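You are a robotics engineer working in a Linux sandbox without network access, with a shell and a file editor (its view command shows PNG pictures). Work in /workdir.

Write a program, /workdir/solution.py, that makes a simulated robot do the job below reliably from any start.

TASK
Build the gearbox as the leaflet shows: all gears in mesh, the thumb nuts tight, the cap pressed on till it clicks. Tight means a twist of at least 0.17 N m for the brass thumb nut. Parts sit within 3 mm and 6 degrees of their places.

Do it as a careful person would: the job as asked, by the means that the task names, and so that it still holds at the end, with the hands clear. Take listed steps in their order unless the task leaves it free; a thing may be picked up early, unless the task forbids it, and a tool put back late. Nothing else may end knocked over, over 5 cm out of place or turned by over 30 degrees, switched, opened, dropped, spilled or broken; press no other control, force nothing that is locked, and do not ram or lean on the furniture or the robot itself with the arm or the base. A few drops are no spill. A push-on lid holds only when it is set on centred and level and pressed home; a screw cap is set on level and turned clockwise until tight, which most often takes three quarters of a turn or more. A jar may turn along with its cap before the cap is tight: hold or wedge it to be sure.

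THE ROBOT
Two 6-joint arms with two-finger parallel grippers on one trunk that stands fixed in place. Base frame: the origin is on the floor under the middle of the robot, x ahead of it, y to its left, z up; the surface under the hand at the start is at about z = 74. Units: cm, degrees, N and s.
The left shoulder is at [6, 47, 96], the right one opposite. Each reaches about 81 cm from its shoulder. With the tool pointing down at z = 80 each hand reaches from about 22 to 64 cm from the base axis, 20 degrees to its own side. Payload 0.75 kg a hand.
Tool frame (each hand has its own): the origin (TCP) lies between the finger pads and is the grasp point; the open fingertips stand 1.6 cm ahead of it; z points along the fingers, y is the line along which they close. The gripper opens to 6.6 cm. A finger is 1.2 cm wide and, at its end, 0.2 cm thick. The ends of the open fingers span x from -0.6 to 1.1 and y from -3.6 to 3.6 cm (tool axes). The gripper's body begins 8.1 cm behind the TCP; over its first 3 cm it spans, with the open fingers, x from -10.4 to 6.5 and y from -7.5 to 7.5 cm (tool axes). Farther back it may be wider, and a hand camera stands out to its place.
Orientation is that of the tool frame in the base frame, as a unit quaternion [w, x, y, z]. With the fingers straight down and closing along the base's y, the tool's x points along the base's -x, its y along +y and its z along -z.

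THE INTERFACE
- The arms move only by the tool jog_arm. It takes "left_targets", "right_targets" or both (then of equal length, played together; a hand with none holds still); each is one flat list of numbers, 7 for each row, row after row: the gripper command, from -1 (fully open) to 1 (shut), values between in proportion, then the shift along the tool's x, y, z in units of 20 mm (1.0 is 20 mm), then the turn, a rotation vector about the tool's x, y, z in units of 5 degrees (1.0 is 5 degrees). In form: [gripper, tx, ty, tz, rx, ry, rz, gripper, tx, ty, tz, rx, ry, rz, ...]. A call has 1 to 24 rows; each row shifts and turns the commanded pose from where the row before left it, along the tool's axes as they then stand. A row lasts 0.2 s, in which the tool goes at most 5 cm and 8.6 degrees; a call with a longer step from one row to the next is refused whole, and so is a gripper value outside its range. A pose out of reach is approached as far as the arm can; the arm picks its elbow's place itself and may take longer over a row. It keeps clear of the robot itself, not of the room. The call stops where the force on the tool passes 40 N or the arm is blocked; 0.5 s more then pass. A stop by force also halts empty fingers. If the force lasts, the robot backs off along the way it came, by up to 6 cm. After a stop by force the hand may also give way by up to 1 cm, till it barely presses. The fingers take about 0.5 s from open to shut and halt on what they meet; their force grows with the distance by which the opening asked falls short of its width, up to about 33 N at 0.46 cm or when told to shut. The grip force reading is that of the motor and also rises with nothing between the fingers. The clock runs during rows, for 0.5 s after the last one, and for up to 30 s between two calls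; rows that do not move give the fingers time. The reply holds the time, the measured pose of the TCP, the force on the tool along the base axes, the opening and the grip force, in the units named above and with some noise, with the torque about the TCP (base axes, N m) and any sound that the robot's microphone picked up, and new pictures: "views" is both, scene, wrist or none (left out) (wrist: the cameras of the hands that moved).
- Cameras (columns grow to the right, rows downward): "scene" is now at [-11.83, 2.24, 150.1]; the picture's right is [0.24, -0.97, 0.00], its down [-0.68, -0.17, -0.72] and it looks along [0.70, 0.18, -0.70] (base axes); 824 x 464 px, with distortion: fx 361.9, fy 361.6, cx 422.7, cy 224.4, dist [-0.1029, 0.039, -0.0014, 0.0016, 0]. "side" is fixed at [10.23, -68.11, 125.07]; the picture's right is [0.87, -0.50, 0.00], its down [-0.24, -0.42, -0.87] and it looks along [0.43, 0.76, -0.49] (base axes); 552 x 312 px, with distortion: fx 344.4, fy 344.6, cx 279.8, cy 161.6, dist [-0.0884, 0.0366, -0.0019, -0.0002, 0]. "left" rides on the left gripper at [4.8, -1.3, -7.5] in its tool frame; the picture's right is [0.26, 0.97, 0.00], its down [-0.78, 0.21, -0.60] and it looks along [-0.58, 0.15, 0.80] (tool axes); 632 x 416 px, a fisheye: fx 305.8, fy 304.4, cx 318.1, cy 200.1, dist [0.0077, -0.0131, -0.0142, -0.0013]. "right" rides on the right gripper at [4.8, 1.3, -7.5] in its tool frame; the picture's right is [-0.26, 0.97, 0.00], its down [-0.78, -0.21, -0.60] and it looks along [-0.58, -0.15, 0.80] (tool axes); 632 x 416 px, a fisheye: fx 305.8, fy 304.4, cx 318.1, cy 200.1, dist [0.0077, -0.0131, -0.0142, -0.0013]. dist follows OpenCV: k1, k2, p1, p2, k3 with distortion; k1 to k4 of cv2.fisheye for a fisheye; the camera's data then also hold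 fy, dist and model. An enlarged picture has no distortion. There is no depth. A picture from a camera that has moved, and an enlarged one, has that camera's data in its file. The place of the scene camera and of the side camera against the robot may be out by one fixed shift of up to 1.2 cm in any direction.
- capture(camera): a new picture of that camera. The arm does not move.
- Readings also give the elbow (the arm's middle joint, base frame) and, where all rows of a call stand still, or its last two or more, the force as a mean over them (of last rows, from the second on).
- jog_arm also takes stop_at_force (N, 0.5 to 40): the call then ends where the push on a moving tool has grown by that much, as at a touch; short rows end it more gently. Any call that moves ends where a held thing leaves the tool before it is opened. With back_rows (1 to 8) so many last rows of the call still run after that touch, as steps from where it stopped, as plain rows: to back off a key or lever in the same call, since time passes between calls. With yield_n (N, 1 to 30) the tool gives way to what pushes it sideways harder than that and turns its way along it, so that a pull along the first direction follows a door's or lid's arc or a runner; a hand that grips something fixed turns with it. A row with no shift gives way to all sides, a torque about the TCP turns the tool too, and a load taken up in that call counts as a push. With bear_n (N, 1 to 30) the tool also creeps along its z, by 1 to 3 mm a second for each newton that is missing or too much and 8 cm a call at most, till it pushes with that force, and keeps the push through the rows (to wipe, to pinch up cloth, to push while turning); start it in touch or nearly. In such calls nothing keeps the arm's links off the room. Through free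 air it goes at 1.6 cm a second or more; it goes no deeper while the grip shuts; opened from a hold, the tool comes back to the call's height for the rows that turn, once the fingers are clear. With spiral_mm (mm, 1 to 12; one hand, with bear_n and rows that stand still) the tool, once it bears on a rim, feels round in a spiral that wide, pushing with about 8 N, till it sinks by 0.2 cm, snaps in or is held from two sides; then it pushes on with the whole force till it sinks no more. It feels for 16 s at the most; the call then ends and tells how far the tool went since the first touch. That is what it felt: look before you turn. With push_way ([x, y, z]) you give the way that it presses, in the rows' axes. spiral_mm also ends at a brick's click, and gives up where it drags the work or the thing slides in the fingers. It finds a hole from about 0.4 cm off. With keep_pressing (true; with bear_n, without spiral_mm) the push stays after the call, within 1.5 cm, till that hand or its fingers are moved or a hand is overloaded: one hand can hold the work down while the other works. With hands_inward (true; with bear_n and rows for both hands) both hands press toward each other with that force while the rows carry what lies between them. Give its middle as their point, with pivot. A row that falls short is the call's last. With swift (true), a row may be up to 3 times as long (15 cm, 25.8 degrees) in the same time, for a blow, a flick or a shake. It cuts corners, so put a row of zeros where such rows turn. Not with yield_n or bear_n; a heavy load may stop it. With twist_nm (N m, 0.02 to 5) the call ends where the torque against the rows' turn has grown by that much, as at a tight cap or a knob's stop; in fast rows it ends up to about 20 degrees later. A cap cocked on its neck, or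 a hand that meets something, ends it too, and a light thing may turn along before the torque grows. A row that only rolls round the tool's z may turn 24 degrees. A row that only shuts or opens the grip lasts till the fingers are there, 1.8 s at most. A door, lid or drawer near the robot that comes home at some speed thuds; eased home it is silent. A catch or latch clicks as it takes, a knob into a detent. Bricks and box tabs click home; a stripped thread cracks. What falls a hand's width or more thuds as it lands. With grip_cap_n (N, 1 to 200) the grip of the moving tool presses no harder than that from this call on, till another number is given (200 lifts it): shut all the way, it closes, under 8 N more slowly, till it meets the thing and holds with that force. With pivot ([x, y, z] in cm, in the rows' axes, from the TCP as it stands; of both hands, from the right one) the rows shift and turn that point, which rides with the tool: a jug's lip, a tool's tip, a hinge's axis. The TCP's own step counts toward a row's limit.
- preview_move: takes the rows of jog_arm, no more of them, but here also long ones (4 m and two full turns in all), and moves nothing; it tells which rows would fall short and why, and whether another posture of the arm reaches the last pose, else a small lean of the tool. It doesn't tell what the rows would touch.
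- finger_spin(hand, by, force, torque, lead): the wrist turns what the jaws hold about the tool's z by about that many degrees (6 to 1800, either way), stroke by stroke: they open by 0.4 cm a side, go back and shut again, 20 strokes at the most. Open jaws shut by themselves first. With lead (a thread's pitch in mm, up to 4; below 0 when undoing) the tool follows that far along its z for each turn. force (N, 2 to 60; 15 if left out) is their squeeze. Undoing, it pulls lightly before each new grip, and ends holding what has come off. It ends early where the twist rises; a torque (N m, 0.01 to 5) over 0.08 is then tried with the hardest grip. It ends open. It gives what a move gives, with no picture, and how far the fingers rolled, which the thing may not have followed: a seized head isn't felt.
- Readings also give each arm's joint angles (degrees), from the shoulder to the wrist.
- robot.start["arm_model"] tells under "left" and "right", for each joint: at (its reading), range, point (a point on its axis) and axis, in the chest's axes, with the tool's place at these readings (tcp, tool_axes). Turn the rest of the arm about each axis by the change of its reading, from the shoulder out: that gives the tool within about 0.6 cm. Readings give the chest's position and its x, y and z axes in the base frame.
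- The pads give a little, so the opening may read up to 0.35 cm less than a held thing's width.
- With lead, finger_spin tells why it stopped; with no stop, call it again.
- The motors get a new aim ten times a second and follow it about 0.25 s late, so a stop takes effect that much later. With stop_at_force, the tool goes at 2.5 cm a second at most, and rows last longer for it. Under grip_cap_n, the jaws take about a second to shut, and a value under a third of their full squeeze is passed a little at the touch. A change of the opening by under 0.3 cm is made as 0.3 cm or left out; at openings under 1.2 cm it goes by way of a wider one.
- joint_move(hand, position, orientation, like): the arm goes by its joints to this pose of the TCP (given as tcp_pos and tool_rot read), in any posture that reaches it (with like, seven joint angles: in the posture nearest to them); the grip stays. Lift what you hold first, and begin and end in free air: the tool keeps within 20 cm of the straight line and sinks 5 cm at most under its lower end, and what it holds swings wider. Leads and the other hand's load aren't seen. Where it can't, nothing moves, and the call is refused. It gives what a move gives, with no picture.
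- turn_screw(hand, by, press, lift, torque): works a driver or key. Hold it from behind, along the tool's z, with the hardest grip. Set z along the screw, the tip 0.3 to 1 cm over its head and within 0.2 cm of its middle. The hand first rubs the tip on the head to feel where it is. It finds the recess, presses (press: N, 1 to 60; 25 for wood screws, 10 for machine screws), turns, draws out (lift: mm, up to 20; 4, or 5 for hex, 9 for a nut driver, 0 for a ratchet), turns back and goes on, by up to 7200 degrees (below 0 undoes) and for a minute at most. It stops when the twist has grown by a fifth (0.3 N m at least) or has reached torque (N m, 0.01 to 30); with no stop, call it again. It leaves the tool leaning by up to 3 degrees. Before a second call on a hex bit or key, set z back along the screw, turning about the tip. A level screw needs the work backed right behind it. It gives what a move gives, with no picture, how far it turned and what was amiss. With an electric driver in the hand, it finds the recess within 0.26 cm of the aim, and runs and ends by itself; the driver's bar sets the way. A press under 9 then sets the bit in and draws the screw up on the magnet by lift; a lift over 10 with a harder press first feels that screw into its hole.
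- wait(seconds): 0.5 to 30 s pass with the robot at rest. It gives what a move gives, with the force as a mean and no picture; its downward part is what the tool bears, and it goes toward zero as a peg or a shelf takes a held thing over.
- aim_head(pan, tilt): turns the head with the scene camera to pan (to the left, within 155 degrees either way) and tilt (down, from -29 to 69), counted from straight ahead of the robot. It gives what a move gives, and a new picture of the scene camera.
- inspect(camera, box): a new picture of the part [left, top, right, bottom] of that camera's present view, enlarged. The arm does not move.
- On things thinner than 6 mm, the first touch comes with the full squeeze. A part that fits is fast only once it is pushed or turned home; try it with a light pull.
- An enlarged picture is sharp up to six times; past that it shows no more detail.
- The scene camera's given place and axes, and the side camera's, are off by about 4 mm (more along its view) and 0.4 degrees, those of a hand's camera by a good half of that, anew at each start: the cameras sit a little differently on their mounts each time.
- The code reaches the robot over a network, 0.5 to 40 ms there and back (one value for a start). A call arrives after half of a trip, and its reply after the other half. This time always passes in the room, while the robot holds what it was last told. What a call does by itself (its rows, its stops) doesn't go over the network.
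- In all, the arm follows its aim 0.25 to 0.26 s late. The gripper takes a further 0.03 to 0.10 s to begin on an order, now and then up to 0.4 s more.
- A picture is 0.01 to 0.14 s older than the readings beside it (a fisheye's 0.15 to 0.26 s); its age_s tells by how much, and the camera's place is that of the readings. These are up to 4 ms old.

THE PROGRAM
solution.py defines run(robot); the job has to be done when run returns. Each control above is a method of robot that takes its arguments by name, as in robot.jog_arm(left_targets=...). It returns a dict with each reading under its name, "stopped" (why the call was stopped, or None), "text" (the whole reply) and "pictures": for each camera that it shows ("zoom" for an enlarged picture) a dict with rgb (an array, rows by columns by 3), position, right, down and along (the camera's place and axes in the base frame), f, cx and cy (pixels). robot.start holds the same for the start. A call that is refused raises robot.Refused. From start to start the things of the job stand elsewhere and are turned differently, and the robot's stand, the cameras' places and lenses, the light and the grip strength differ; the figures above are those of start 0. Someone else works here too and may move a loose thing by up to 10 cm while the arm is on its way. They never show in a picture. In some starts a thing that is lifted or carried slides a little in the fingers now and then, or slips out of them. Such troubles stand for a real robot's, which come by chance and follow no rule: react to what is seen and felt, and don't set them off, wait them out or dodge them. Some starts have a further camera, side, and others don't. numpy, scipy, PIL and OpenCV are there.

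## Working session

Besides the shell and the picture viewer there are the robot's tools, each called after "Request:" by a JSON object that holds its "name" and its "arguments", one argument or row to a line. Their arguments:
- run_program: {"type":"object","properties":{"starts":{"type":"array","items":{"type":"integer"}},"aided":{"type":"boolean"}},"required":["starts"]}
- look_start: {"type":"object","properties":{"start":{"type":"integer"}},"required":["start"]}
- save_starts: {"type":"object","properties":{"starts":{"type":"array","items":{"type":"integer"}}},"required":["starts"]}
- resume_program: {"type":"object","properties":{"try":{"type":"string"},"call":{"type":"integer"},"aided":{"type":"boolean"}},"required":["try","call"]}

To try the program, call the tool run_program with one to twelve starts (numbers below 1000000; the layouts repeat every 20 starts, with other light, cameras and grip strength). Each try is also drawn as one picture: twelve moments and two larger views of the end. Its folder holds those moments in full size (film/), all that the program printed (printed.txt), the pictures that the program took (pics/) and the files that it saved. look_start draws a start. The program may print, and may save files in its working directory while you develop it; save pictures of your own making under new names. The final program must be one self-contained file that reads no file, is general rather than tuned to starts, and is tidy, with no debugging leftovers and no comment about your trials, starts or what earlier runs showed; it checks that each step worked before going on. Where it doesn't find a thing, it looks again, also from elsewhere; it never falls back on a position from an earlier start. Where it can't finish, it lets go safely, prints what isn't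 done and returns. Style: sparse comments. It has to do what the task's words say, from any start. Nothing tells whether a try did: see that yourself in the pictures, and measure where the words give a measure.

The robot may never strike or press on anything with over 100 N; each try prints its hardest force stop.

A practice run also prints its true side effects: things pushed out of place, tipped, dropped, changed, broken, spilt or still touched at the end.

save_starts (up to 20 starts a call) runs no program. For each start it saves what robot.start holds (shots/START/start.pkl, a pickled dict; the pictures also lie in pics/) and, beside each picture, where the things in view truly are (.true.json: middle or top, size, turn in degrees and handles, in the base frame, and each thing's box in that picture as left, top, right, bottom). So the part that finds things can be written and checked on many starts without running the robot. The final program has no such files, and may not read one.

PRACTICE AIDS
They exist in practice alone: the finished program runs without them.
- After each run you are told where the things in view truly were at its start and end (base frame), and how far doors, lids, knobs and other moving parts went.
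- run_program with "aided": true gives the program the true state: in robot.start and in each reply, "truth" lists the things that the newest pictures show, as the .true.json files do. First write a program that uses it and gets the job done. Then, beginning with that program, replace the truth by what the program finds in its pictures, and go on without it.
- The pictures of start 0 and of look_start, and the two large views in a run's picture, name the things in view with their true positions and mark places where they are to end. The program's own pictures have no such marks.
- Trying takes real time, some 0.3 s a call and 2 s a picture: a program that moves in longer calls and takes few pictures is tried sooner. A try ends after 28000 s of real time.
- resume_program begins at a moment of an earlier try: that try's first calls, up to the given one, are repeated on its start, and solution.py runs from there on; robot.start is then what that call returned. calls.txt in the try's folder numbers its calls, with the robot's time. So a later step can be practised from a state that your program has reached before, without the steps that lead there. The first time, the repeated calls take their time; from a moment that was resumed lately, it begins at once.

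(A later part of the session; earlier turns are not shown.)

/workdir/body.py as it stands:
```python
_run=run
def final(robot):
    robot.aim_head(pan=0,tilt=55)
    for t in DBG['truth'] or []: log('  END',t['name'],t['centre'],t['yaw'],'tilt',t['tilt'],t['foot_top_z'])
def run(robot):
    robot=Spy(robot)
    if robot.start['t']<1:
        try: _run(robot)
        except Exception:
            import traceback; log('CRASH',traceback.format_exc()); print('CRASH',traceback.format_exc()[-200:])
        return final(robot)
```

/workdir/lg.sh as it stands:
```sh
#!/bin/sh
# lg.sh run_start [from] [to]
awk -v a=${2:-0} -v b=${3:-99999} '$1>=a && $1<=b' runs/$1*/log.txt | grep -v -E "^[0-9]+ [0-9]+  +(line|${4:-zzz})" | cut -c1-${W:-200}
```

```bash
cd /workdir; for s in 168 172 178; do echo == $s; grep -E "SETBACK|STOPPED|SHORT|DRAG|RELAY|find_base|station|  base |TEXT" runs/042_start$s/log.txt | awk '$1>130' | grep -v " base 0\.[5-9]" | cut -c1-170 | head -32; done
```

```text
== 168
146 156  find_base 0.76 0.76 [-0.01  0.    0.01  0.08 -0.03  0.13] [-0.01  0.    0.01  0.08 -0.03  0.12]
146 156 station [(np.float64(23.7), [39.0, 5.0]), (np.float64(26.9), [38.0, 5.0]), (np.float64(27.5), [40.0, 5.0])]
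146 156 DRAG 2.84 right lean 35.0 width 1.29 [-18.31   4.04   0.  ]
170 186  find_base 0.8 0.8 [-0.06  0.01  0.01  0.1  -0.02  0.1 ] [-0.06  0.01  0.01  0.1  -0.02  0.11]
170 186 station [(np.float64(16.3), [39.0, 3.0]), (np.float64(17.2), [38.0, 3.0]), (np.float64(19.9), [40.0, 3.0])]
170 186 DRAG 0.73 left lean 20.0 width 1.29 [-11.63   1.13   0.  ]
194 216  find_base 0.8 0.8 [-0.18  0.13 -0.01  0.09  0.06  0.21] [-0.18  0.13 -0.01  0.1   0.06  0.21]
194 216 station [(np.float64(20.0), [39.0, 3.0]), (np.float64(20.3), [38.0, 3.0]), (np.float64(20.4), [40.0, 2.0])]
194 216 DRAG 0.42 left lean 7.0 width 1.29 [-4.53  1.14  0.  ]
220 246  find_base 0.78 0.78 [-0.23  0.15 -0.02  0.08  0.07  0.22] [-0.23  0.15 -0.02  0.08  0.07  0.22]
220 246 station [(np.float64(14.2), [38.7, 2.6]), (np.float64(19.6), [39.0, 3.0]), (np.float64(19.6), [38.0, 3.0])]
317 335  base None [0. 0. 0.]
317 335 SETBACK the base is not where it was
338 355  find_base 0.13 0.42 [ 2.52 -1.4   0.    0.   -0.    3.2 ] [  8.68  -6.98   0.     0.    -0.01 -16.8 ]
338 355 station [(np.float64(47.6), [39.0, 2.0]), (np.float64(48.3), [40.0, 2.0]), (np.float64(48.7), [39.0, 1.0])]
338 355 RELAY cover [ 48. -25.] 1.79
367 385  find_base 0.41 0.41 [-1.14 -0.09 -0.   -0.    0.01  0.13] [-1.16  0.02 -0.   -0.01 -0.   -2.06]
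367 385 station [(np.float64(49.6), [39.0, 2.0]), (np.float64(50.1), [39.0, 1.0]), (np.float64(50.9), [40.0, 2.0])]
367 385 DRAG 1.19 right lean 20.0 width 1.29 [-7.11  6.3   0.  ]
395 419  find_base 0.68 0.68 [-0.25 -0.01 -0.01 -0.02  0.05  0.15] [-0.25 -0.01 -0.02 -0.02  0.05  0.14]
395 419 station [(np.float64(29.0), [39.0, 2.0]), (np.float64(30.0), [39.0, 1.0]), (np.float64(30.6), [40.0, 2.0])]
395 419 DRAG 0.71 left lean 7.0 width 1.29 [-1.3   1.67  0.  ]
421 448  find_base 0.61 0.61 [-0.35  0.17 -0.02 -0.    0.04  0.49] [-0.36  0.16 -0.02 -0.    0.04  0.44]
421 448 station [(np.float64(23.8), [38.7, 1.6]), (np.float64(26.0), [39.0, 2.0]), (np.float64(27.9), [40.0, 2.0])]
557 559 SETBACK the bearing does not go in
580 579  find_base 0.64 0.64 [-0.32 -0.03 -0.02 -0.    0.05  0.11] [-0.33 -0.03 -0.02 -0.    0.05  0.19]
758 732 SETBACK the bearing does not go in
781 752  find_base 0.62 0.63 [-0.35 -0.03 -0.02 -0.    0.05  0.39] [-0.36 -0.03 -0.02 -0.01  0.05  0.38]
856 822  find_base 0.61 0.61 [-0.38 -0.05 -0.02 -0.    0.04  0.24] [-0.39 -0.05 -0.02 -0.01  0.05  0.24]
863 827  find_base 0.54 0.54 [-0.66 -0.14 -0.01 -0.01  0.03  0.32] [-0.66 -0.14 -0.01 -0.01  0.03  0.32]
870 832  find_base 0.64 0.64 [-0.22  0.05 -0.02 -0.01  0.05  0.32] [-0.21  0.05 -0.02 -0.01  0.05  0.32]
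870 832 SETBACK no bearing is to be seen
== 172
157 173  find_base 0.74 0.74 [ 0.06  0.02  0.01  0.07 -0.03  0.1 ] [ 0.06  0.02  0.01  0.07 -0.03  0.1 ]
157 173 station [(np.float64(6.9), [36.0, -2.0]), (np.float64(7.0), [36.0, -1.0]), (np.float64(7.2), [36.0, 0.0])]
157 173 DRAG 0.58 right lean 14.0 width 1.29 [-10.25   1.92   0.  ]
187 207  find_base 0.77 0.77 [ 0.18  0.07  0.02  0.04 -0.07  0.04] [ 0.18  0.07  0.02  0.04 -0.07  0.05]
187 207 station [(np.float64(3.4), [35.6, -2.1]), (np.float64(6.4), [36.0, -1.0]), (np.float64(6.4), [36.0, 0.0])]
353 359  base None [0. 0. 0.]
353 359 SETBACK the base is not where it was
374 380  find_base 0.07 0.36 [-1.1  -2.5  -0.    0.    0.    1.99] [ 12.59 -12.89  -0.     0.    -0.     2.65]
374 380 station [(np.float64(18.6), [40.0, 1.0]), (np.float64(20.7), [39.0, 2.0]), (np.float64(22.7), [40.0, 2.0])]
374 380 RELAY sun [30. 13.] 1.37
398 410 SETBACK there is no place for the cover
410 418  find_base 0.39 0.37 [-0.13  0.   -0.   -0.    0.01 -1.41] [-0.25  0.01  0.   -0.   -0.01 -2.94]
410 418 station [(np.float64(16.4), [40.0, 1.0]), (np.float64(18.5), [39.0, 2.0]), (np.float64(20.5), [40.0, 2.0])]
410 418 SETBACK there is no place for the cover
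419 424  find_base 0.39 0.37 [-0.13  0.   -0.   -0.    0.01 -1.41] [-0.25  0.01  0.   -0.   -0.02 -2.96]
419 424 station [(np.float64(16.4), [40.0, 1.0]), (np.float64(18.5), [39.0, 2.0]), (np.float64(20.5), [40.0, 2.0])]
419 424 SETBACK there is no place for the cover
428 431  find_base 0.4 0.37 [-0.13 -0.   -0.   -0.    0.01 -1.42] [-0.25  0.01  0.   -0.   -0.02 -2.97]
428 431 station [(np.float64(16.4), [40.0, 1.0]), (np.float64(18.5), [39.0, 2.0]), (np.float64(20.5), [40.0, 2.0])]
428 431 SETBACK there is no place for the cover
437 437  find_base 0.39 0.37 [-0.13  0.   -0.   -0.    0.01 -1.41] [-0.25  0.01  0.   -0.   -0.02 -3.  ]
437 437 station [(np.float64(16.4), [40.0, 1.0]), (np.float64(18.5), [39.0, 2.0]), (np.float64(20.5), [40.0, 2.0])]
437 437 SETBACK there is no place for the cover
446 444  find_base 0.39 0.37 [-0.13 -0.   -0.   -0.    0.01 -1.41] [-0.25  0.01  0.   -0.   -0.02 -2.96]
446 444 station [(np.float64(16.4), [40.0, 1.0]), (np.float64(18.5), [39.0, 2.0]), (np.float64(20.5), [40.0, 2.0])]
446 444 SETBACK there is no place for the cover
455 450  find_base 0.4 0.37 [-0.13  0.   -0.   -0.    0.01 -1.41] [-0.25  0.01  0.   -0.   -0.01 -2.96]
455 450 station [(np.float64(16.4), [40.0, 1.0]), (np.float64(18.5), [39.0, 2.0]), (np.float64(20.5), [40.0, 2.0])]
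455 450 SETBACK there is no place for the cover
== 178
147 158  find_base 0.75 0.75 [-0.05  0.03 -0.    0.11 -0.03  0.16] [-0.05  0.03 -0.    0.1  -0.03  0.12]
147 158 station [(np.float64(12.1), [40.0, 2.0]), (np.float64(14.3), [40.0, 3.0]), (np.float64(14.7), [41.0, 2.0])]
147 158 DRAG 0.7 left lean 14.0 width 0.85 [-9.35  0.46  0.  ]
175 190  find_base 0.76 0.76 [-0.15 -0.01 -0.01  0.09  0.03  0.19] [-0.15 -0.01 -0.01  0.09  0.03  0.21]
175 190 station [(np.float64(11.6), [40.0, 2.0]), (np.float64(14.0), [40.0, 3.0]), (np.float64(14.5), [41.0, 2.0])]
175 190 DRAG 0.35 left lean 0.0 width 0.85 [-5.19  0.01  0.  ]
200 220  find_base 0.75 0.75 [-0.22  0.02 -0.01  0.07  0.06  0.25] [-0.22  0.02 -0.01  0.07  0.06  0.25]
200 220 station [(np.float64(13.8), [40.6, 1.9]), (np.float64(14.7), [39.0, 3.0]), (np.float64(15.0), [40.0, 2.0])]
363 376  base None [0. 0. 0.]
363 376 SETBACK the base is not where it was
376 392   TEXT ['heard: thud, thud, thud']
385 397  find_base 0.09 0.14 [-2.06 -2.42  0.    0.   -0.    3.12] [ -2.59  10.66  -0.     0.     0.   -45.  ]
403 418  base None [0. 0. 0.]
403 418 SETBACK the base is not where it was
427 441  find_base 0.09 0.15 [-2.05 -2.54  0.   -0.   -0.    2.64] [-11.97   7.43   0.     0.    -0.    35.8 ]
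434 446  find_base 0.08 0.14 [-2.07 -2.5   0.   -0.    0.    2.8 ] [-10.29   5.8    0.    -0.    -0.    -6.36]
441 451  find_base 0.08 0.16 [-2.11 -2.39 -0.    0.    0.   -3.02] [-10.41   5.97   0.    -0.    -0.    -8.62]
448 456  find_base 0.08 0.14 [-2.06 -0.93  0.   -0.   -0.    0.1 ] [ 12.28 -10.33  -0.     0.    -0.    -4.34]
448 456 SETBACK no bearing is to be seen
457 462  find_base 0.09 0.15 [-2.49 -0.2  -0.   -0.    0.    3.37] [-11.94   7.43   0.    -0.     0.    33.42]
464 466  find_base 0.09 0.15 [-2.48 -0.18  0.   -0.    0.    3.47] [-11.92   7.42   0.    -0.     0.    33.11]
471 471  find_base 0.08 0.16 [-2.68 -0.61  0.   -0.   -0.   -0.08] [-10.42   5.96  -0.    -0.    -0.    -8.33]
478 476  find_base 0.08 0.13 [-2.09 -0.5  -0.   -0.   -0.    2.91] [ 12.28 -10.31  -0.     0.    -0.    -4.19]
478 476 SETBACK no bearing is to be seen
487 482  find_base 0.09 0.14 [-2.07 -2.52 -0.   -0.    0.    2.67] [-10.31   5.81   0.    -0.    -0.    -6.28]
494 487  find_base 0.08 0.15 [-2.41 -0.21 -0.    0.    0.    3.16] [-11.96   7.44   0.    -0.    -0.    35.91]
501 492  find_base 0.08 0.15 [-2.63  0.17 -0.   -0.    0.    3.3 ] [-10.44   6.17   0.    -0.    -0.    -6.05]
508 497  find_base 0.09 0.13 [-2.15 -0.37  0.   -0.    0.    3.47] [ 12.28 -10.32  -0.     0.     0.    -4.1 ]
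508 497 SETBACK no bearing is to be seen
517 503  find_base 0.08 0.14 [-1.96 -2.57  0.    0.   -0.    0.01] [-10.28   5.81   0.    -0.    -0.    -6.27]
524 508  find_base 0.08 0.14 [-2.07 -2.37  0.    0.   -0.    3.42] [-11.97   7.44  -0.    -0.    -0.    35.85]
531 513  find_base 0.08 0.15 [-2.15 -2.38 -0.    0.    0.   -2.93] [-10.41   5.97   0.    -0.    -0.    -8.4 ]
```

```bash
cd /workdir && W=150 ./lg.sh 042_start168 296 340; echo; W=150 ./lg.sh 042_start172 336 376;  echo; W=150 ./lg.sh 042_start178 345 386
```

```text
296 318  base 0.66 [-0.04  0.01  0.  ]
304 325  dip [-0.33 -0.2  -1.53]
305 326    lower 0.0 [0.85 0.86 5.41] [-4.1, -5.1, 3.6]
306 327    lower 0.0 [1.1  1.43 4.94] [3.5, 3.3, 7.0]
307 328    lower 3.0 [1.19 1.69 3.46] [-1.4, -2.0, 8.0]
308 329    lower 3.0 [1.34 1.95 3.16] [5.4, 5.5, 12.6]
309 330    lower 6.0 [1.16 2.   2.64] [1.3, 0.8, 13.2]
310 331    lower 9.0 [1.2  2.26 1.45] [1.4, 2.5, 12.9]
311 332    lower 9.0 [1.19 2.48 0.58] [8.5, 11.0, 15.2]
311 332  NOT IN
315 334  hand bearing 0.7 2.05 [ 0.02  0.   -0.11 -0.27  3.11  0.13]
317 335  base None [0. 0. 0.]
317 335 SETBACK the base is not where it was
320 340  travel right [49.76 -6.32 77.91] level 77.9
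323 343  hand bearing 0.58 2.03 [-0.   -0.   -0.    0.64  0.26  1.08]
324 344    lower 0.0 [ 0.56  7.08 32.59] [6.3, 9.8, 10.4]
325 345    lower 3.0 [ 0.5   7.17 32.59] [8.6, 13.0, 10.2]
326 346    lower 6.0 [ 0.03  6.61 32.38] [11.5, 13.2, 11.2]
329 349  travel right [ 20. -40. 105.] level 83.9
338 355  find_base 0.13 0.42 [ 2.52 -1.4   0.    0.   -0.    3.2 ] [  8.68  -6.98   0.     0.    -0.01 -16.8 ]
338 355 survey [('ring', [55.3, 24.2]), ('cover', [54.3, -17.9]), ('sun', [43.8, 23.3]), ('crank', [34.9, 17.4]), ('planet', [49.0, 16.7]), ('planet',
338 355 station [(np.float64(47.6), [39.0, 2.0]), (np.float64(48.3), [40.0, 2.0]), (np.float64(48.7), [39.0, 1.0])]
338 355 RELAY cover [ 48. -25.] 1.79
338 355 PICK cover [ 54.25 -17.86  74.23] cost 0.18 right lean 7.0 stretch 52.05 43.26
338 355  travel right [ 53.02 -19.92  81.7 ] level 81.7

342 351  dip [ 0.61 -0.22 -3.03]
343 352    lower 0.0 [1.28 0.69 4.64] [-3.0, -5.2, 6.9]
344 353    lower 0.0 [1.43 0.83 4.45] [4.6, 5.3, 9.1]
345 354    lower 3.0 [1.79 1.13 2.3 ] [-1.5, -5.0, 7.5]
346 355    lower 3.0 [1.93 1.42 0.95] [5.1, 7.4, 12.3]
347 356    lower 3.0 [ 2.28  1.69 -0.12] [6.7, 10.2, 12.3]
347 356  NOT IN
351 359  hand bearing 0.7 2.06 [ 0.06 -0.   -0.21 -0.42  4.8   0.07]
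353 359  base None [0. 0. 0.]
353 359 SETBACK the base is not where it was
356 364  travel right [ 46.18 -11.78  77.34] level 77.3
359 368  hand bearing 0.7 2.06 [ 0.02  0.   -0.05 -0.16 -0.05  0.03]
360 369    lower 0.0 [ 1.02  6.71 27.63] [6.5, 10.8, 11.5]
361 370    lower 3.0 [ 0.95  6.56 27.59] [8.5, 13.4, 9.6]
362 371    lower 6.0 [ 0.61  6.15 27.44] [10.0, 12.7, 12.0]
365 375  travel right [ 20. -40. 105.] level 83.0
374 380  find_base 0.07 0.36 [-1.1  -2.5  -0.    0.    0.    1.99] [ 12.59 -12.89  -0.     0.    -0.     2.65]
374 380 survey [('ring', [53.6, 23.1]), ('cover', [55.2, -27.0]), ('sun', [41.3, 13.1]), ('crank', [42.5, 24.8]), ('planet', [44.3, -29.1]), ('planet'
374 380 station [(np.float64(18.6), [40.0, 1.0]), (np.float64(20.7), [39.0, 2.0]), (np.float64(22.7), [40.0, 2.0])]
374 380 RELAY sun [30. 13.] 1.37
374 380 PICK sun [41.32 13.15 73.86] cost 0.0 left lean 0.0 stretch 49.46 42.19
374 380  travel left [41.52 12.92 83.36] level 83.4

352 368  dip [ 0.53 -0.74 -1.5 ]
353 369    lower 0.0 [0.75 0.38 5.93] [-12.8, -17.0, 5.1]
354 370    lower 0.0 [1.63 1.6  4.94] [8.3, 9.0, 6.5]
355 371    lower 3.0 [1.74 1.66 3.17] [11.8, 14.3, 10.9]
356 372    lower 3.0 [1.66 1.98 1.92] [9.0, 10.8, 12.6]
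357 373    lower 3.0 [1.71 2.04 1.81] [9.0, 11.4, 11.7]
357 373  NOT IN
361 375  hand bearing 0.69 2.04 [-0.    0.01 -0.02 -0.22  0.2   0.05]
363 376  base None [0. 0. 0.]
363 376 SETBACK the base is not where it was
366 381  travel right [ 30.5  -13.08  78.  ] level 84.0
369 385  hand bearing 0.72 2.04 [ 0.02 -0.   -0.02 -0.    0.73 -0.  ]
370 386    lower 0.0 [ 6.    6.73 32.52] [7.6, 8.3, 12.0]
371 387    lower 0.0 [ 5.09  6.24 32.7 ] [9.1, 10.5, 9.4]
372 388    lower 3.0 [ 4.13  5.88 33.  ] [9.3, 11.0, 11.9]
373 388    lower 6.0 [ 3.7   5.5  32.78] [8.0, 13.3, 13.5]
376 392   TEXT ['heard: thud, thud, thud']
376 392  travel right [ 20. -40. 105.] level 84.6
385 397  find_base 0.09 0.14 [-2.06 -2.42  0.    0.   -0.    3.12] [ -2.59  10.66  -0.     0.     0.   -45.  ]
385 397 survey [('ring', [51.7, 28.5]), ('cover', [53.1, -20.0]), ('sun', [38.8, 21.9]), ('crank', [43.7, 17.6]), ('planet', [32.4, 20.0]), ('planet',
385 397 plan bearing 1.74
385 397 PICK bearing [ 31.56 -18.03  75.51] cost 1.74 right lean 20.0 stretch 33.38 53.21
385 397  travel right [ 31.56 -18.3   81.8 ] level 81.8
```

```bash
cd /workdir && for s in 169 170 174; do n=$(grep "passed its limit" runs/042_start$s/log.txt | head -1 | cut -d' ' -f1); echo == $s; W=170 ./lg.sh 042_start$s $((n-14)) $((n+8)) ; done; W=170 ./lg.sh 042_start171 0 9999 "lower|travel|dip" | grep -B4 -A2 "SETBACK the base" | cut -c1-120
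```

```text
== 169
503 496  base 0.53 [-0.01  0.03  0.01]
503 496  measure planet 0.67 [0.01 0.   0.07 0.27 0.1  0.15]
503 496   TRUE planet gear [41.9, -0.2, 76.5] -64.0 tilt 1 [75.3, 77.6]
503 496   TRUE planet gear [36.1, 1.8, 76.5] 176.0 tilt 1 [75.3, 77.7]
503 496   TRUE planet gear [37.2, -4.3, 76.5] -94.0 tilt 0 [75.3, 77.6]
503 496  place planet [-0.    3.61  1.37] 0.29
503 496 plan sun 0.84
503 496 PICK sun [26.78 33.44 74.03] cost 0.84 left lean 14.0 stretch 23.45 53.38
503 496  travel left [26.8  33.53 83.66] level 85.1
506 502  spot sun 0.68 [ 0.15  0.05  0.09  0.05 -0.02 -0.17]
514 508   STOPPED jog_arm stopped in row 1 (left hand): the force on the tool passed its limit at 90 N (the readings are from after the stop); the commanded pose is now t
514 508 SETBACK stopped in row 1 (left hand): the force on the tool passed its limit at 90 N (the readings are from after the stop); the commanded pose is now the measure
517 512  travel left [ 20.  40. 105.] level 88.0
== 170
1057 1352  dip [0.09 0.19 0.78]
1058 1353    lower 0.0 [ 0.46 -0.27  2.33] [-9.6, 16.9, 2.1]
1059 1354    lower 3.0 [ 0.4  -0.7   2.15] [1.6, -3.5, 8.2]
1060 1355    lower 6.0 [ 0.51 -1.    1.95] [3.8, -7.1, 14.7]
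1061 1356    lower 9.0 [ 0.79 -1.45  1.8 ] [7.1, -12.2, 19.4]
1062 1356   TEXT ['heard: snap']
1062 1356    lower 12.0 [ 0.65 -1.01  1.19] [5.2, -9.0, 21.7]
1063 1357    lower 15.0 [ 0.56 -0.94  1.26] [-5.5, 7.1, 20.4]
1064 1358    lower 18.0 [ 0.58 -1.    1.17] [7.8, -13.7, 29.0]
1065 1359    lower 21.0 [ 0.54 -1.02  1.17] [-1.8, 0.9, 29.3]
1066 1360   STOPPED jog_arm stopped in row 2 (left hand): the force on the tool passed its limit at 40 N (the readings are from after the stop); the commanded pose is now
1066 1360  pressed [ 0.63 -1.19  1.7 ]
1070 1363  base 0.56 [ 0.03 -0.02 -0.1 ]
1070 1363  measure cap 0.77 [-0.16  0.17  0.12 -1.87 -1.1   0.  ]
1070 1363   TRUE shaft cap [35.1, 1.4, 82.4] -44.0 tilt 2 [81.7, 83.2]
1070 1363  place cap [-0.11  0.19  7.82] 2.18
1072 1367  travel left [ 20.  40. 105.] level 89.3
== 174
1219 1554  dip [-0.24  1.92  1.33]
1220 1554    lower 0.0 [-0.3   2.34  2.46] [5.4, 12.7, 10.5]
1221 1555    lower 3.0 [-0.3   1.98  2.47] [1.9, 2.3, 11.3]
1222 1556    lower 6.0 [-0.29  2.08  2.37] [4.8, 11.0, 16.7]
1223 1557    lower 9.0 [-0.43  1.95  2.27] [4.4, 10.8, 18.9]
1224 1558   TEXT ['heard: snap']
1224 1558    lower 12.0 [-1.24  0.66  1.52] [-4.1, -7.5, 18.4]
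1225 1559    lower 15.0 [-1.34  0.75  1.52] [-1.4, -3.6, 21.0]
1226 1560    lower 18.0 [-1.09  1.61  1.54] [-0.5, 2.0, 24.2]
1227 1561    lower 21.0 [-1.2   1.71  1.39] [8.3, 19.6, 32.6]
1228 1562   STOPPED jog_arm stopped in row 2 (right hand): the force on the tool passed its limit at 40 N (the readings are from after the stop); the commanded pose is no
1228 1562  pressed [-0.89  2.25  1.53]
1232 1565  base 0.56 [ 0.01 -0.01 -0.01]
1232 1565  measure cap 0.85 [-0.01  0.1   0.02 -0.56  1.39  0.  ]
1232 1565   TRUE shaft cap [36.3, 3.4, 82.4] 56.0 tilt 2 [81.7, 83.2]
1232 1565  place cap [0.08 0.27 7.72] 1.5
1234 1569  travel right [ 20. -40. 105.] level 91.6
406 424  base 0.57 [ 0.01  0.   -0.09]
422 438  NOT IN
426 441  hand bearing 0.7 2.05 [-0.01 -0.   -0.41 -0.6   8.54  0.34]
428 442  base None [0. 0. 0.]
428 442 SETBACK the base is not where it was
434 451  hand bearing 0.81 2.05 [ 0.02  0.01 -0.08  0.78 -1.72  1.2 ]
452 465  find_base 0.33 0.77 [ 2.66 -0.43  0.    0.01 -0.01  3.81] [ 3.01 -0.27  0.01  0.04 -0.04 11.71]
--
527 539  base 0.62 [ 0.01 -0.04  0.02]
542 552  NOT IN
546 554  hand bearing 0.82 2.05 [ 0.03 -0.   -0.08  0.28  5.01 -0.1 ]
548 555  base None [0. 0. 0.]
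548 555 SETBACK the base is not where it was
554 564  hand bearing 0.82 2.05 [ 0.    0.   -0.01  0.55  0.01  1.23]
573 580  find_base 0.78 0.78 [ 1.99  0.39  0.01  0.04 -0.03  1.65] [ 1.99  0.39  0.01  0.04 -0.03  1.69]
--
604 617  base 0.61 [ 0.   -0.03 -0.46]
610 623  NOT IN
614 626  hand bearing 0.76 2.05 [-0.   -0.    0.01 -0.   -0.04 -0.  ]
616 626  base None [0. 0. 0.]
616 626 SETBACK the base is not where it was
622 635  hand bearing 0.85 2.05 [ 0.    0.   -0.    0.02 -0.11 -0.01]
644 653  find_base 0.78 0.78 [ 2.09  0.65  0.01  0.05 -0.04  4.22] [ 2.09  0.65  0.01  0.05 -0.04  4.24]
```

```bash
cd /workdir; ls; wc -l src/*.py dbg.py body.py
```

```text
__pycache__
arm0.py
bak
body.py
body1.py
data
dbg.py
dev.py
ed.py
kin.py
lg.sh
mk0.sh
mon.txt
mont.py
pics
runs
shapes_p.py
shots
solution.py
src
st1.py
st2.py
st3.py
st4.py
st5.py
st6.py
st7.py
start0
t1.py
t10.py
t11.py
t12.py
t13.py
t14.py
t15.py
t16.py
t17.py
t18.py
t19.py
t2.py
t20.py
t21.py
t22.py
t23.py
t24.py
t25.py
t3.py
t4.py
t5.py
t6.py
t7.py
t8.py
t9.py
v
  193 src/a_geom.py
  105 src/b_parts.py
  179 src/c_view.py
  291 src/d_arm.py
  100 src/e_table.py
   68 src/f_rig.py
  420 src/g_bench.py
  478 src/h_job.py
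   53 dbg.py
   11 body.py
 1898 total
01:45 Dec31: implemented run_down due/slow rows, snap, home thresholds; first full runs 038+ (mon.txt = load monitor)
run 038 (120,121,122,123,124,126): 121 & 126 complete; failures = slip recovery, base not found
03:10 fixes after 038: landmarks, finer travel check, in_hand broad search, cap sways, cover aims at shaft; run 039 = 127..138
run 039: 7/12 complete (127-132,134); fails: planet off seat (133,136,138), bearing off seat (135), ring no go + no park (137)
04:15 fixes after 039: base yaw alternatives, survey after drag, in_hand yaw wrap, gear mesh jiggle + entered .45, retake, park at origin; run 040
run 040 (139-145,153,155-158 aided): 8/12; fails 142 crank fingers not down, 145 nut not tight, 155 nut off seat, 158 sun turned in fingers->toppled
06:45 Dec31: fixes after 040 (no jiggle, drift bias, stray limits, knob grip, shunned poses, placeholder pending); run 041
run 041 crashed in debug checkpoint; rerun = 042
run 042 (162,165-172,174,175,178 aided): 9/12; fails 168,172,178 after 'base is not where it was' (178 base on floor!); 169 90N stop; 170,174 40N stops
```

```bash
cd /workdir; cat src/d_arm.py
```

```text
class Setback(Exception):
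    """A step went wrong and has to be tried afresh."""


def tool_down(yaw, lean=0.0):
    """The tool's axes with the camera looking along `yaw` and the fingers leaning that way."""
    return rot(Z * yaw) @ rot(-Y * lean) @ np.diag([-1.0, 1, -1])


def between(A, B, share):
    return pose(A[:3, 3] + share * (B[:3, 3] - A[:3, 3]), A[:3, :3] @ rot(share * rotvec(inv(A) @ B)))


class Chain:
    """The kinematics of one arm's six moving joints."""
    JOINTS = [0, 1, 3, 4, 5, 6]

    def __init__(self, model, chest):
        self.zero = np.array(model['at'])[self.JOINTS]
        self.range = np.array(model['range'])[self.JOINTS]
        self.points = np.array(model['point'])[self.JOINTS] + chest
        self.axes = np.array([a / np.linalg.norm(a) for a in np.array(model['axis'])[self.JOINTS]])
        self.tool = pose(np.array(model['tcp']) + chest, Rotation.from_matrix(np.array(model['tool_axes']).T).as_matrix())
        self.shoulder = self.points[1]
        self.length = norm(self.points[2] - self.points[1]) + norm(self.points[4] - self.points[2])
        self.hand = norm(self.tool[:3, 3] - self.points[4])
        self.hand_of_roll = np.sign(self.axes[5] @ self.tool[:3, 2])

    def forward(self, q):
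        """The tool's pose, its Jacobian and the places of the joints."""
        R, t, axes, points = np.eye(3), np.zeros(3), [], []
        for axis, point, angle in zip(self.axes, self.points, q - self.zero):
            axes.append(R @ axis)
            points.append(R @ point + t)
            R = R @ rot(axis * angle)
            t = points[-1] - R @ point
        T, axes, points = pose(t, R) @ self.tool, np.array(axes), np.array(points)
        return T, np.vstack([np.radians(np.cross(axes, T[:3, 3] - points)).T, axes.T]), points

    def inverse(self, goal, q):
        for _ in range(40):
            T, J, _ = self.forward(q)
            step = np.linalg.solve(J.T @ J + 1e-5 * np.eye(6), J.T @ difference(goal, T))
            q = q + step * min(1, 15 / (np.abs(step).max() + 1e-9))
            if np.abs(step).max() < 1e-3:
                break
        return q

    def stretch(self, T):
        """How far the wrist is from the shoulder with the tool at T."""
        return norm(T[:3, 3] - self.hand * T[:3, 2] - self.shoulder)

    def wrist(self, T):
        """Roughly how far the wrist is swivelled, bent and rolled with the tool at T."""
        d = T[:3, 3] - self.hand * T[:3, 2] - self.shoulder
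        side = heading(bearing_of(d) + 90)
        forearm = rot(side * np.degrees(np.arccos(min(norm(d) / self.length, 1)))) @ d / norm(d)
        hinge = np.cross(forearm, T[:3, 2])
        hinge /= norm(hinge) + 1e-9
        return np.degrees(np.arccos([hinge @ side, forearm @ T[:3, 2], hinge @ T[:3, 1]]))


class Arm:
    """One arm, steered in joint space against the slack that friction gives each joint."""
    STIFFNESS = np.array([3.75, 3.75, 5.4, 1.5, 1.5, 0.25])
    DRIFT = 0.04

    def __init__(self, robot, side):
        self.robot, self.side = robot, side
        self.chain = Chain(robot.start['arm_model'][side], np.array(robot.start['chest position']))
        self.error = np.zeros(15)
        self.slack = np.array([[-0.15, -1.5, -0.3, -0.25, -0.35, -0.25], [0.15, 0.4, 0.45, 0.25, 0.15, 0.25]])
        self.grip, self.held, self.partner, self.clicks = -1.0, None, None, 0
        self.read(robot.start)
        self.lens = robot.start['pictures'][side]
        self.mount = inv(self.told) @ camera_pose(self.lens)
        self.command = self.q.copy()
        self.sent = self.chain.forward(self.q)[0]

    def read(self, reply):
        self.reply = reply
        self.clicks += any(sound in reply.get('text', '') for sound in ('click', 'snap'))
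        self.gap = reply[self.side + '_finger_gap']
        w, x, y, z = reply[self.side + '_tool_rot']
        self.told = pose(reply[self.side + '_tcp_pos'], Rotation.from_quat([x, y, z, w]).as_matrix())
        q = np.array(reply[self.side + '_joint angles'])[Chain.JOINTS]
        T, J, _ = self.chain.forward(q)
        weight = np.repeat([100, 20], 3)
        self.q = q + np.linalg.lstsq(np.vstack([J * weight[:, None], 25 * np.eye(6)]),
                                     np.r_[difference(self.told, T) * weight, np.zeros(6)], rcond=None)[0]

    @property
    def tool(self):
        return pose(self.error[12:]) @ self.chain.forward(self.q + self.error[:6])[0]

    def camera(self, q, error):
        return pose(error[12:]) @ self.chain.forward(q + error[:6])[0] @ nudge(error[6:12]) @ self.mount

    def look(self, point, radius):
        """An enlarged picture of everything within `radius` of `point`."""
        self.send([self.command])
        T = self.camera(self.q, self.error)
        p = apply(inv(T), point)
        picture = enlarge(self.robot, self.side, self.lens, p / p[2], radius * norm(p) / p[2] ** 2)
        view = View(picture['rgb'], picture['f'], (picture['cx'], picture['cy']), T)
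        view.cover(hand_solids(round(self.gap, 1))[:4], self.tool, 0.12)
        return view

    def azimuth(self, p):
        return bearing_of(p - self.chain.shoulder)

    def distance(self, p):
        return np.linalg.norm(p[..., :2] - self.chain.shoulder[:2], axis=-1)

    def stretch(self, T):
        return self.chain.stretch(pose(-self.error[12:]) @ T)

    def open(self, gap):
        self.grip = float(np.clip(1 - gap / 3.3, -1, 1))
        self.send([self.command])

    def shut(self):
        self.grip = 1.0
        self.send([self.command] * 2)

    def joints_for(self, T, near):
        return self.chain.inverse(pose(-self.error[12:]) @ T, near + self.error[:6]) - self.error[:6]

    def jog(self, rows, **stops):
        """Plays rows. A stop makes the measured pose the commanded one, for both arms."""
        reply = self.robot.jog_arm(views='none', **{self.side + '_targets': np.ravel(rows).tolist()}, **stops)
        self.read(reply)
        if reply['stopped'] or 'out of reach' in reply['text']:
            for arm in [self, self.partner][:2 if reply['stopped'] else 1]:
                arm.read(reply)
                arm.command, arm.sent = arm.q.copy(), arm.told
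            raise Setback(reply['stopped'] or 'the arm fell short')

    def send(self, commands):
        rows = []
        for q in commands:
            goal, start = self.chain.forward(q)[0], self.sent
            d = offset(inv(start) @ goal)
            count = int(max(norm(d[:3]) / 4.9, norm(d[3:]) / 8.5)) + 1
            for k in range(count):
                T = between(start, goal, (k + 1) / count)
                rows.append(np.r_[self.grip, offset(inv(self.sent) @ T) / np.repeat([2, 5], 3)])
                self.sent = T
        self.command = np.array(commands[-1])
        for k in range(0, len(rows), 24):
            self.jog(rows[k:k + 24])

    def follow(self, path, gain=0.4):
        """Runs through joint targets, leading each joint by its slack, and learns that slack."""
        command, last, run, commands = self.command, self.q, np.zeros(6), []
        for q in path:
            step = np.where(np.abs(q - last) > 0.08, q - last, 0)
            run = np.where(step * run < 0, 0, run) + step
            command = np.where(step != 0, q + np.where(step > 0, self.slack[1], self.slack[0]), command)
            last = last + step
            commands.append(command)
        self.send(commands)
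        for side, sign in enumerate((-1, 1)):
            self.slack[side] += (run * sign > 0.2) * gain * (command - self.q - self.slack[side])

    def move(self, *goals, pace=3.5):
        path, q, start = [], self.q, self.tool
        for goal in goals:
            d = offset(inv(start) @ goal)
            count = int(max(norm(d[:3]) / pace, norm(d[3:]) / 7.5)) + 1
            for k in range(count):
                q = self.joints_for(between(start, goal, (k + 1) / count), q)
                path.append(q)
            start = goal
        self.follow(path)

    def shift(self, d, rows=1):
        goal = pose(d) @ self.sent
        self.send([self.chain.inverse(between(self.sent, goal, (k + 1) / rows), self.command) for k in range(rows)])

    def jump(self, T):
        q = self.joints_for(T, self.q)
        T = self.chain.forward(q)[0]
        x, y, z, w = Rotation.from_matrix(T[:3, :3]).as_quat()
        self.read(self.robot.joint_move(hand=self.side, position=T[:3, 3].tolist(), orientation=[w, x, y, z],
                                        like=np.insert(q, 2, 0).tolist()))
        self.command, self.sent = q, T

    def miss(self, point, target):
        """How far beside `target` the shoulder joint alone would lower `point` of the tool, and its height over it."""
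        T, J, _ = self.chain.forward(self.q + self.error[:6])
        way = J[:3, 1] + np.cross(np.radians(J[3:, 1]), T[:3, :3] @ point)
        d = target - apply(self.tool, point)
        return d - way * d[2] / way[2], -d[2]

    def line_up(self, goal, point, tolerance, height=1.1):
        """Brings `point` of the tool to rest over the place that it has with the tool at `goal`."""
        outward = heading(self.azimuth(apply(goal, point)))
        target = apply(goal, point) - self.DRIFT * outward
        slope = Z + outward * (self.chain.shoulder[2] - target[2]) / self.distance(target)
        hover = pose(height * slope) @ goal
        for _ in range(4):
            if self.miss(point, target)[1] < height + 0.8:
                self.move(pose(1.5 * Z) @ hover, pace=1.5)
            self.move(hover, pace=1.5)
            for count in range(16):
                miss, over = self.miss(point, target)
                log('   line', miss[:2] * 10, round(over * 10, 1))  #dbg
                if over < 0.06:
                    break
                if over > height + 0.6:
                    self.shift(miss - (over - height) * slope)
                elif norm(miss) < tolerance + 0.006 * count:
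                    return
                else:
                    self.shift(miss * min(1, 0.5 + 0.04 / norm(miss)))
            height += 0.2
        raise Setback('the hand does not come to rest in line')

    def over(self, goal, point):
        return (apply(self.tool, point) - apply(goal, point))[2]

    def beside(self, goal, point):
        return norm((apply(self.tool, point) - apply(goal, point))[:2])

    def dip(self, goal, point, spare, beyond):
        """Lowers `point` to within `spare` of its height at `goal` by the shoulder alone, which keeps it in line."""
        middle, play = self.slack.mean(0), 0.2 * np.ptp(self.slack, axis=0)
        command = self.q + np.clip(self.command - self.q, middle - play, middle + play)
        command[1], drop = self.command[1], -self.chain.forward(self.q)[1][2, 1]
        for _ in range(5):
            over = self.over(goal, point)
            if over < spare:
                break
            most = self.q[1] + self.slack[1, 1] + (over + beyond) / drop + 1.0
            command[1] = min(command[1] + max(over + beyond, 0.3) / drop, max(most, command[1] + 0.1))
            self.send([command])
        log(' dip', (apply(self.tool, point) - apply(goal, point)) * 10)  #dbg
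        return self.over(goal, point)

    def push(self, goal, point, force):
        """Shifts `point` toward its place at `goal`, with each joint wound up for a plumb push of `force` on top."""
        q = self.joints_for(pose(apply(goal, point) - apply(self.tool, point)) @ self.tool, self.q)
        share = np.clip((q - self.q) / 0.4, -1, 1)
        share[1] = 1
        torque = np.degrees(self.chain.forward(q)[1][2]) / 100 * force
        command = q + self.slack.mean(0) + np.ptp(self.slack, axis=0) / 2 * share - torque / self.STIFFNESS
        self.send(np.linspace(self.command, command, 3)[1:])

    def lower(self, goal, point, force, stride=0.6, stray=1.0):
        """Goes straight down to `goal`, pushing up to `force` on what resists. Gives how far short it ends."""
        push, step, short = 0.0, stride, self.over(goal, point)
        for _ in range(24):
            if short < 0.08 or self.beside(goal, point) > stray:
                break
            self.push(pose(max(short - step, -0.1) * Z) @ goal, point, push)
            before, short = short, self.over(goal, point)
            log('   lower', push, (apply(self.tool, point) - apply(goal, point)) * 10, self.reply[self.side + '_contact_force'])  #dbg
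            step = stride if before - short > min(0.25, stride / 2) else 0.1
            if before - short < 0.1:
                if push >= force or self.reply[self.side + '_contact_force'][2] > 34:
                    break
                push = min(push + 3, force)
        return short

    def relax(self):
        self.send(np.linspace(self.command, self.q + self.slack.mean(0), 3)[1:])

    def rise(self, height):
        self.move(pose(1.2 * Z) @ self.tool, pose(height * Z) @ self.tool, pace=1.5)

    def roll_rows(self, angle, step=23.9):
        """Rows that turn the last joint alone to `angle`, clockwise as seen along the fingers."""
        turn = angle - self.command[5] * self.chain.hand_of_roll
        count = int(abs(turn) / step) + 1
        self.sent = self.sent @ pose(yaw=turn)
        self.command = np.r_[self.command[:5], angle * self.chain.hand_of_roll]
        return [[self.grip, 0, 0, 0, 0, 0, turn / count / 5]] * count

    def regrip(self, angle, gap):
        """Opens, rolls to `angle` and shuts."""
        self.grip, still = 1 - gap / 3.3, [0] * 6
        self.jog([[self.grip] + still] + self.roll_rows(angle) + [[self.grip] + still, [1.0] + still])
        self.grip = 1.0

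    def creep(self, turn):
        """Rolls on a little and gives the torque."""
        self.jog(self.roll_rows(self.command[5] * self.chain.hand_of_roll + turn))
        return self.reply[self.side + '_wrist_torque'][2]
```

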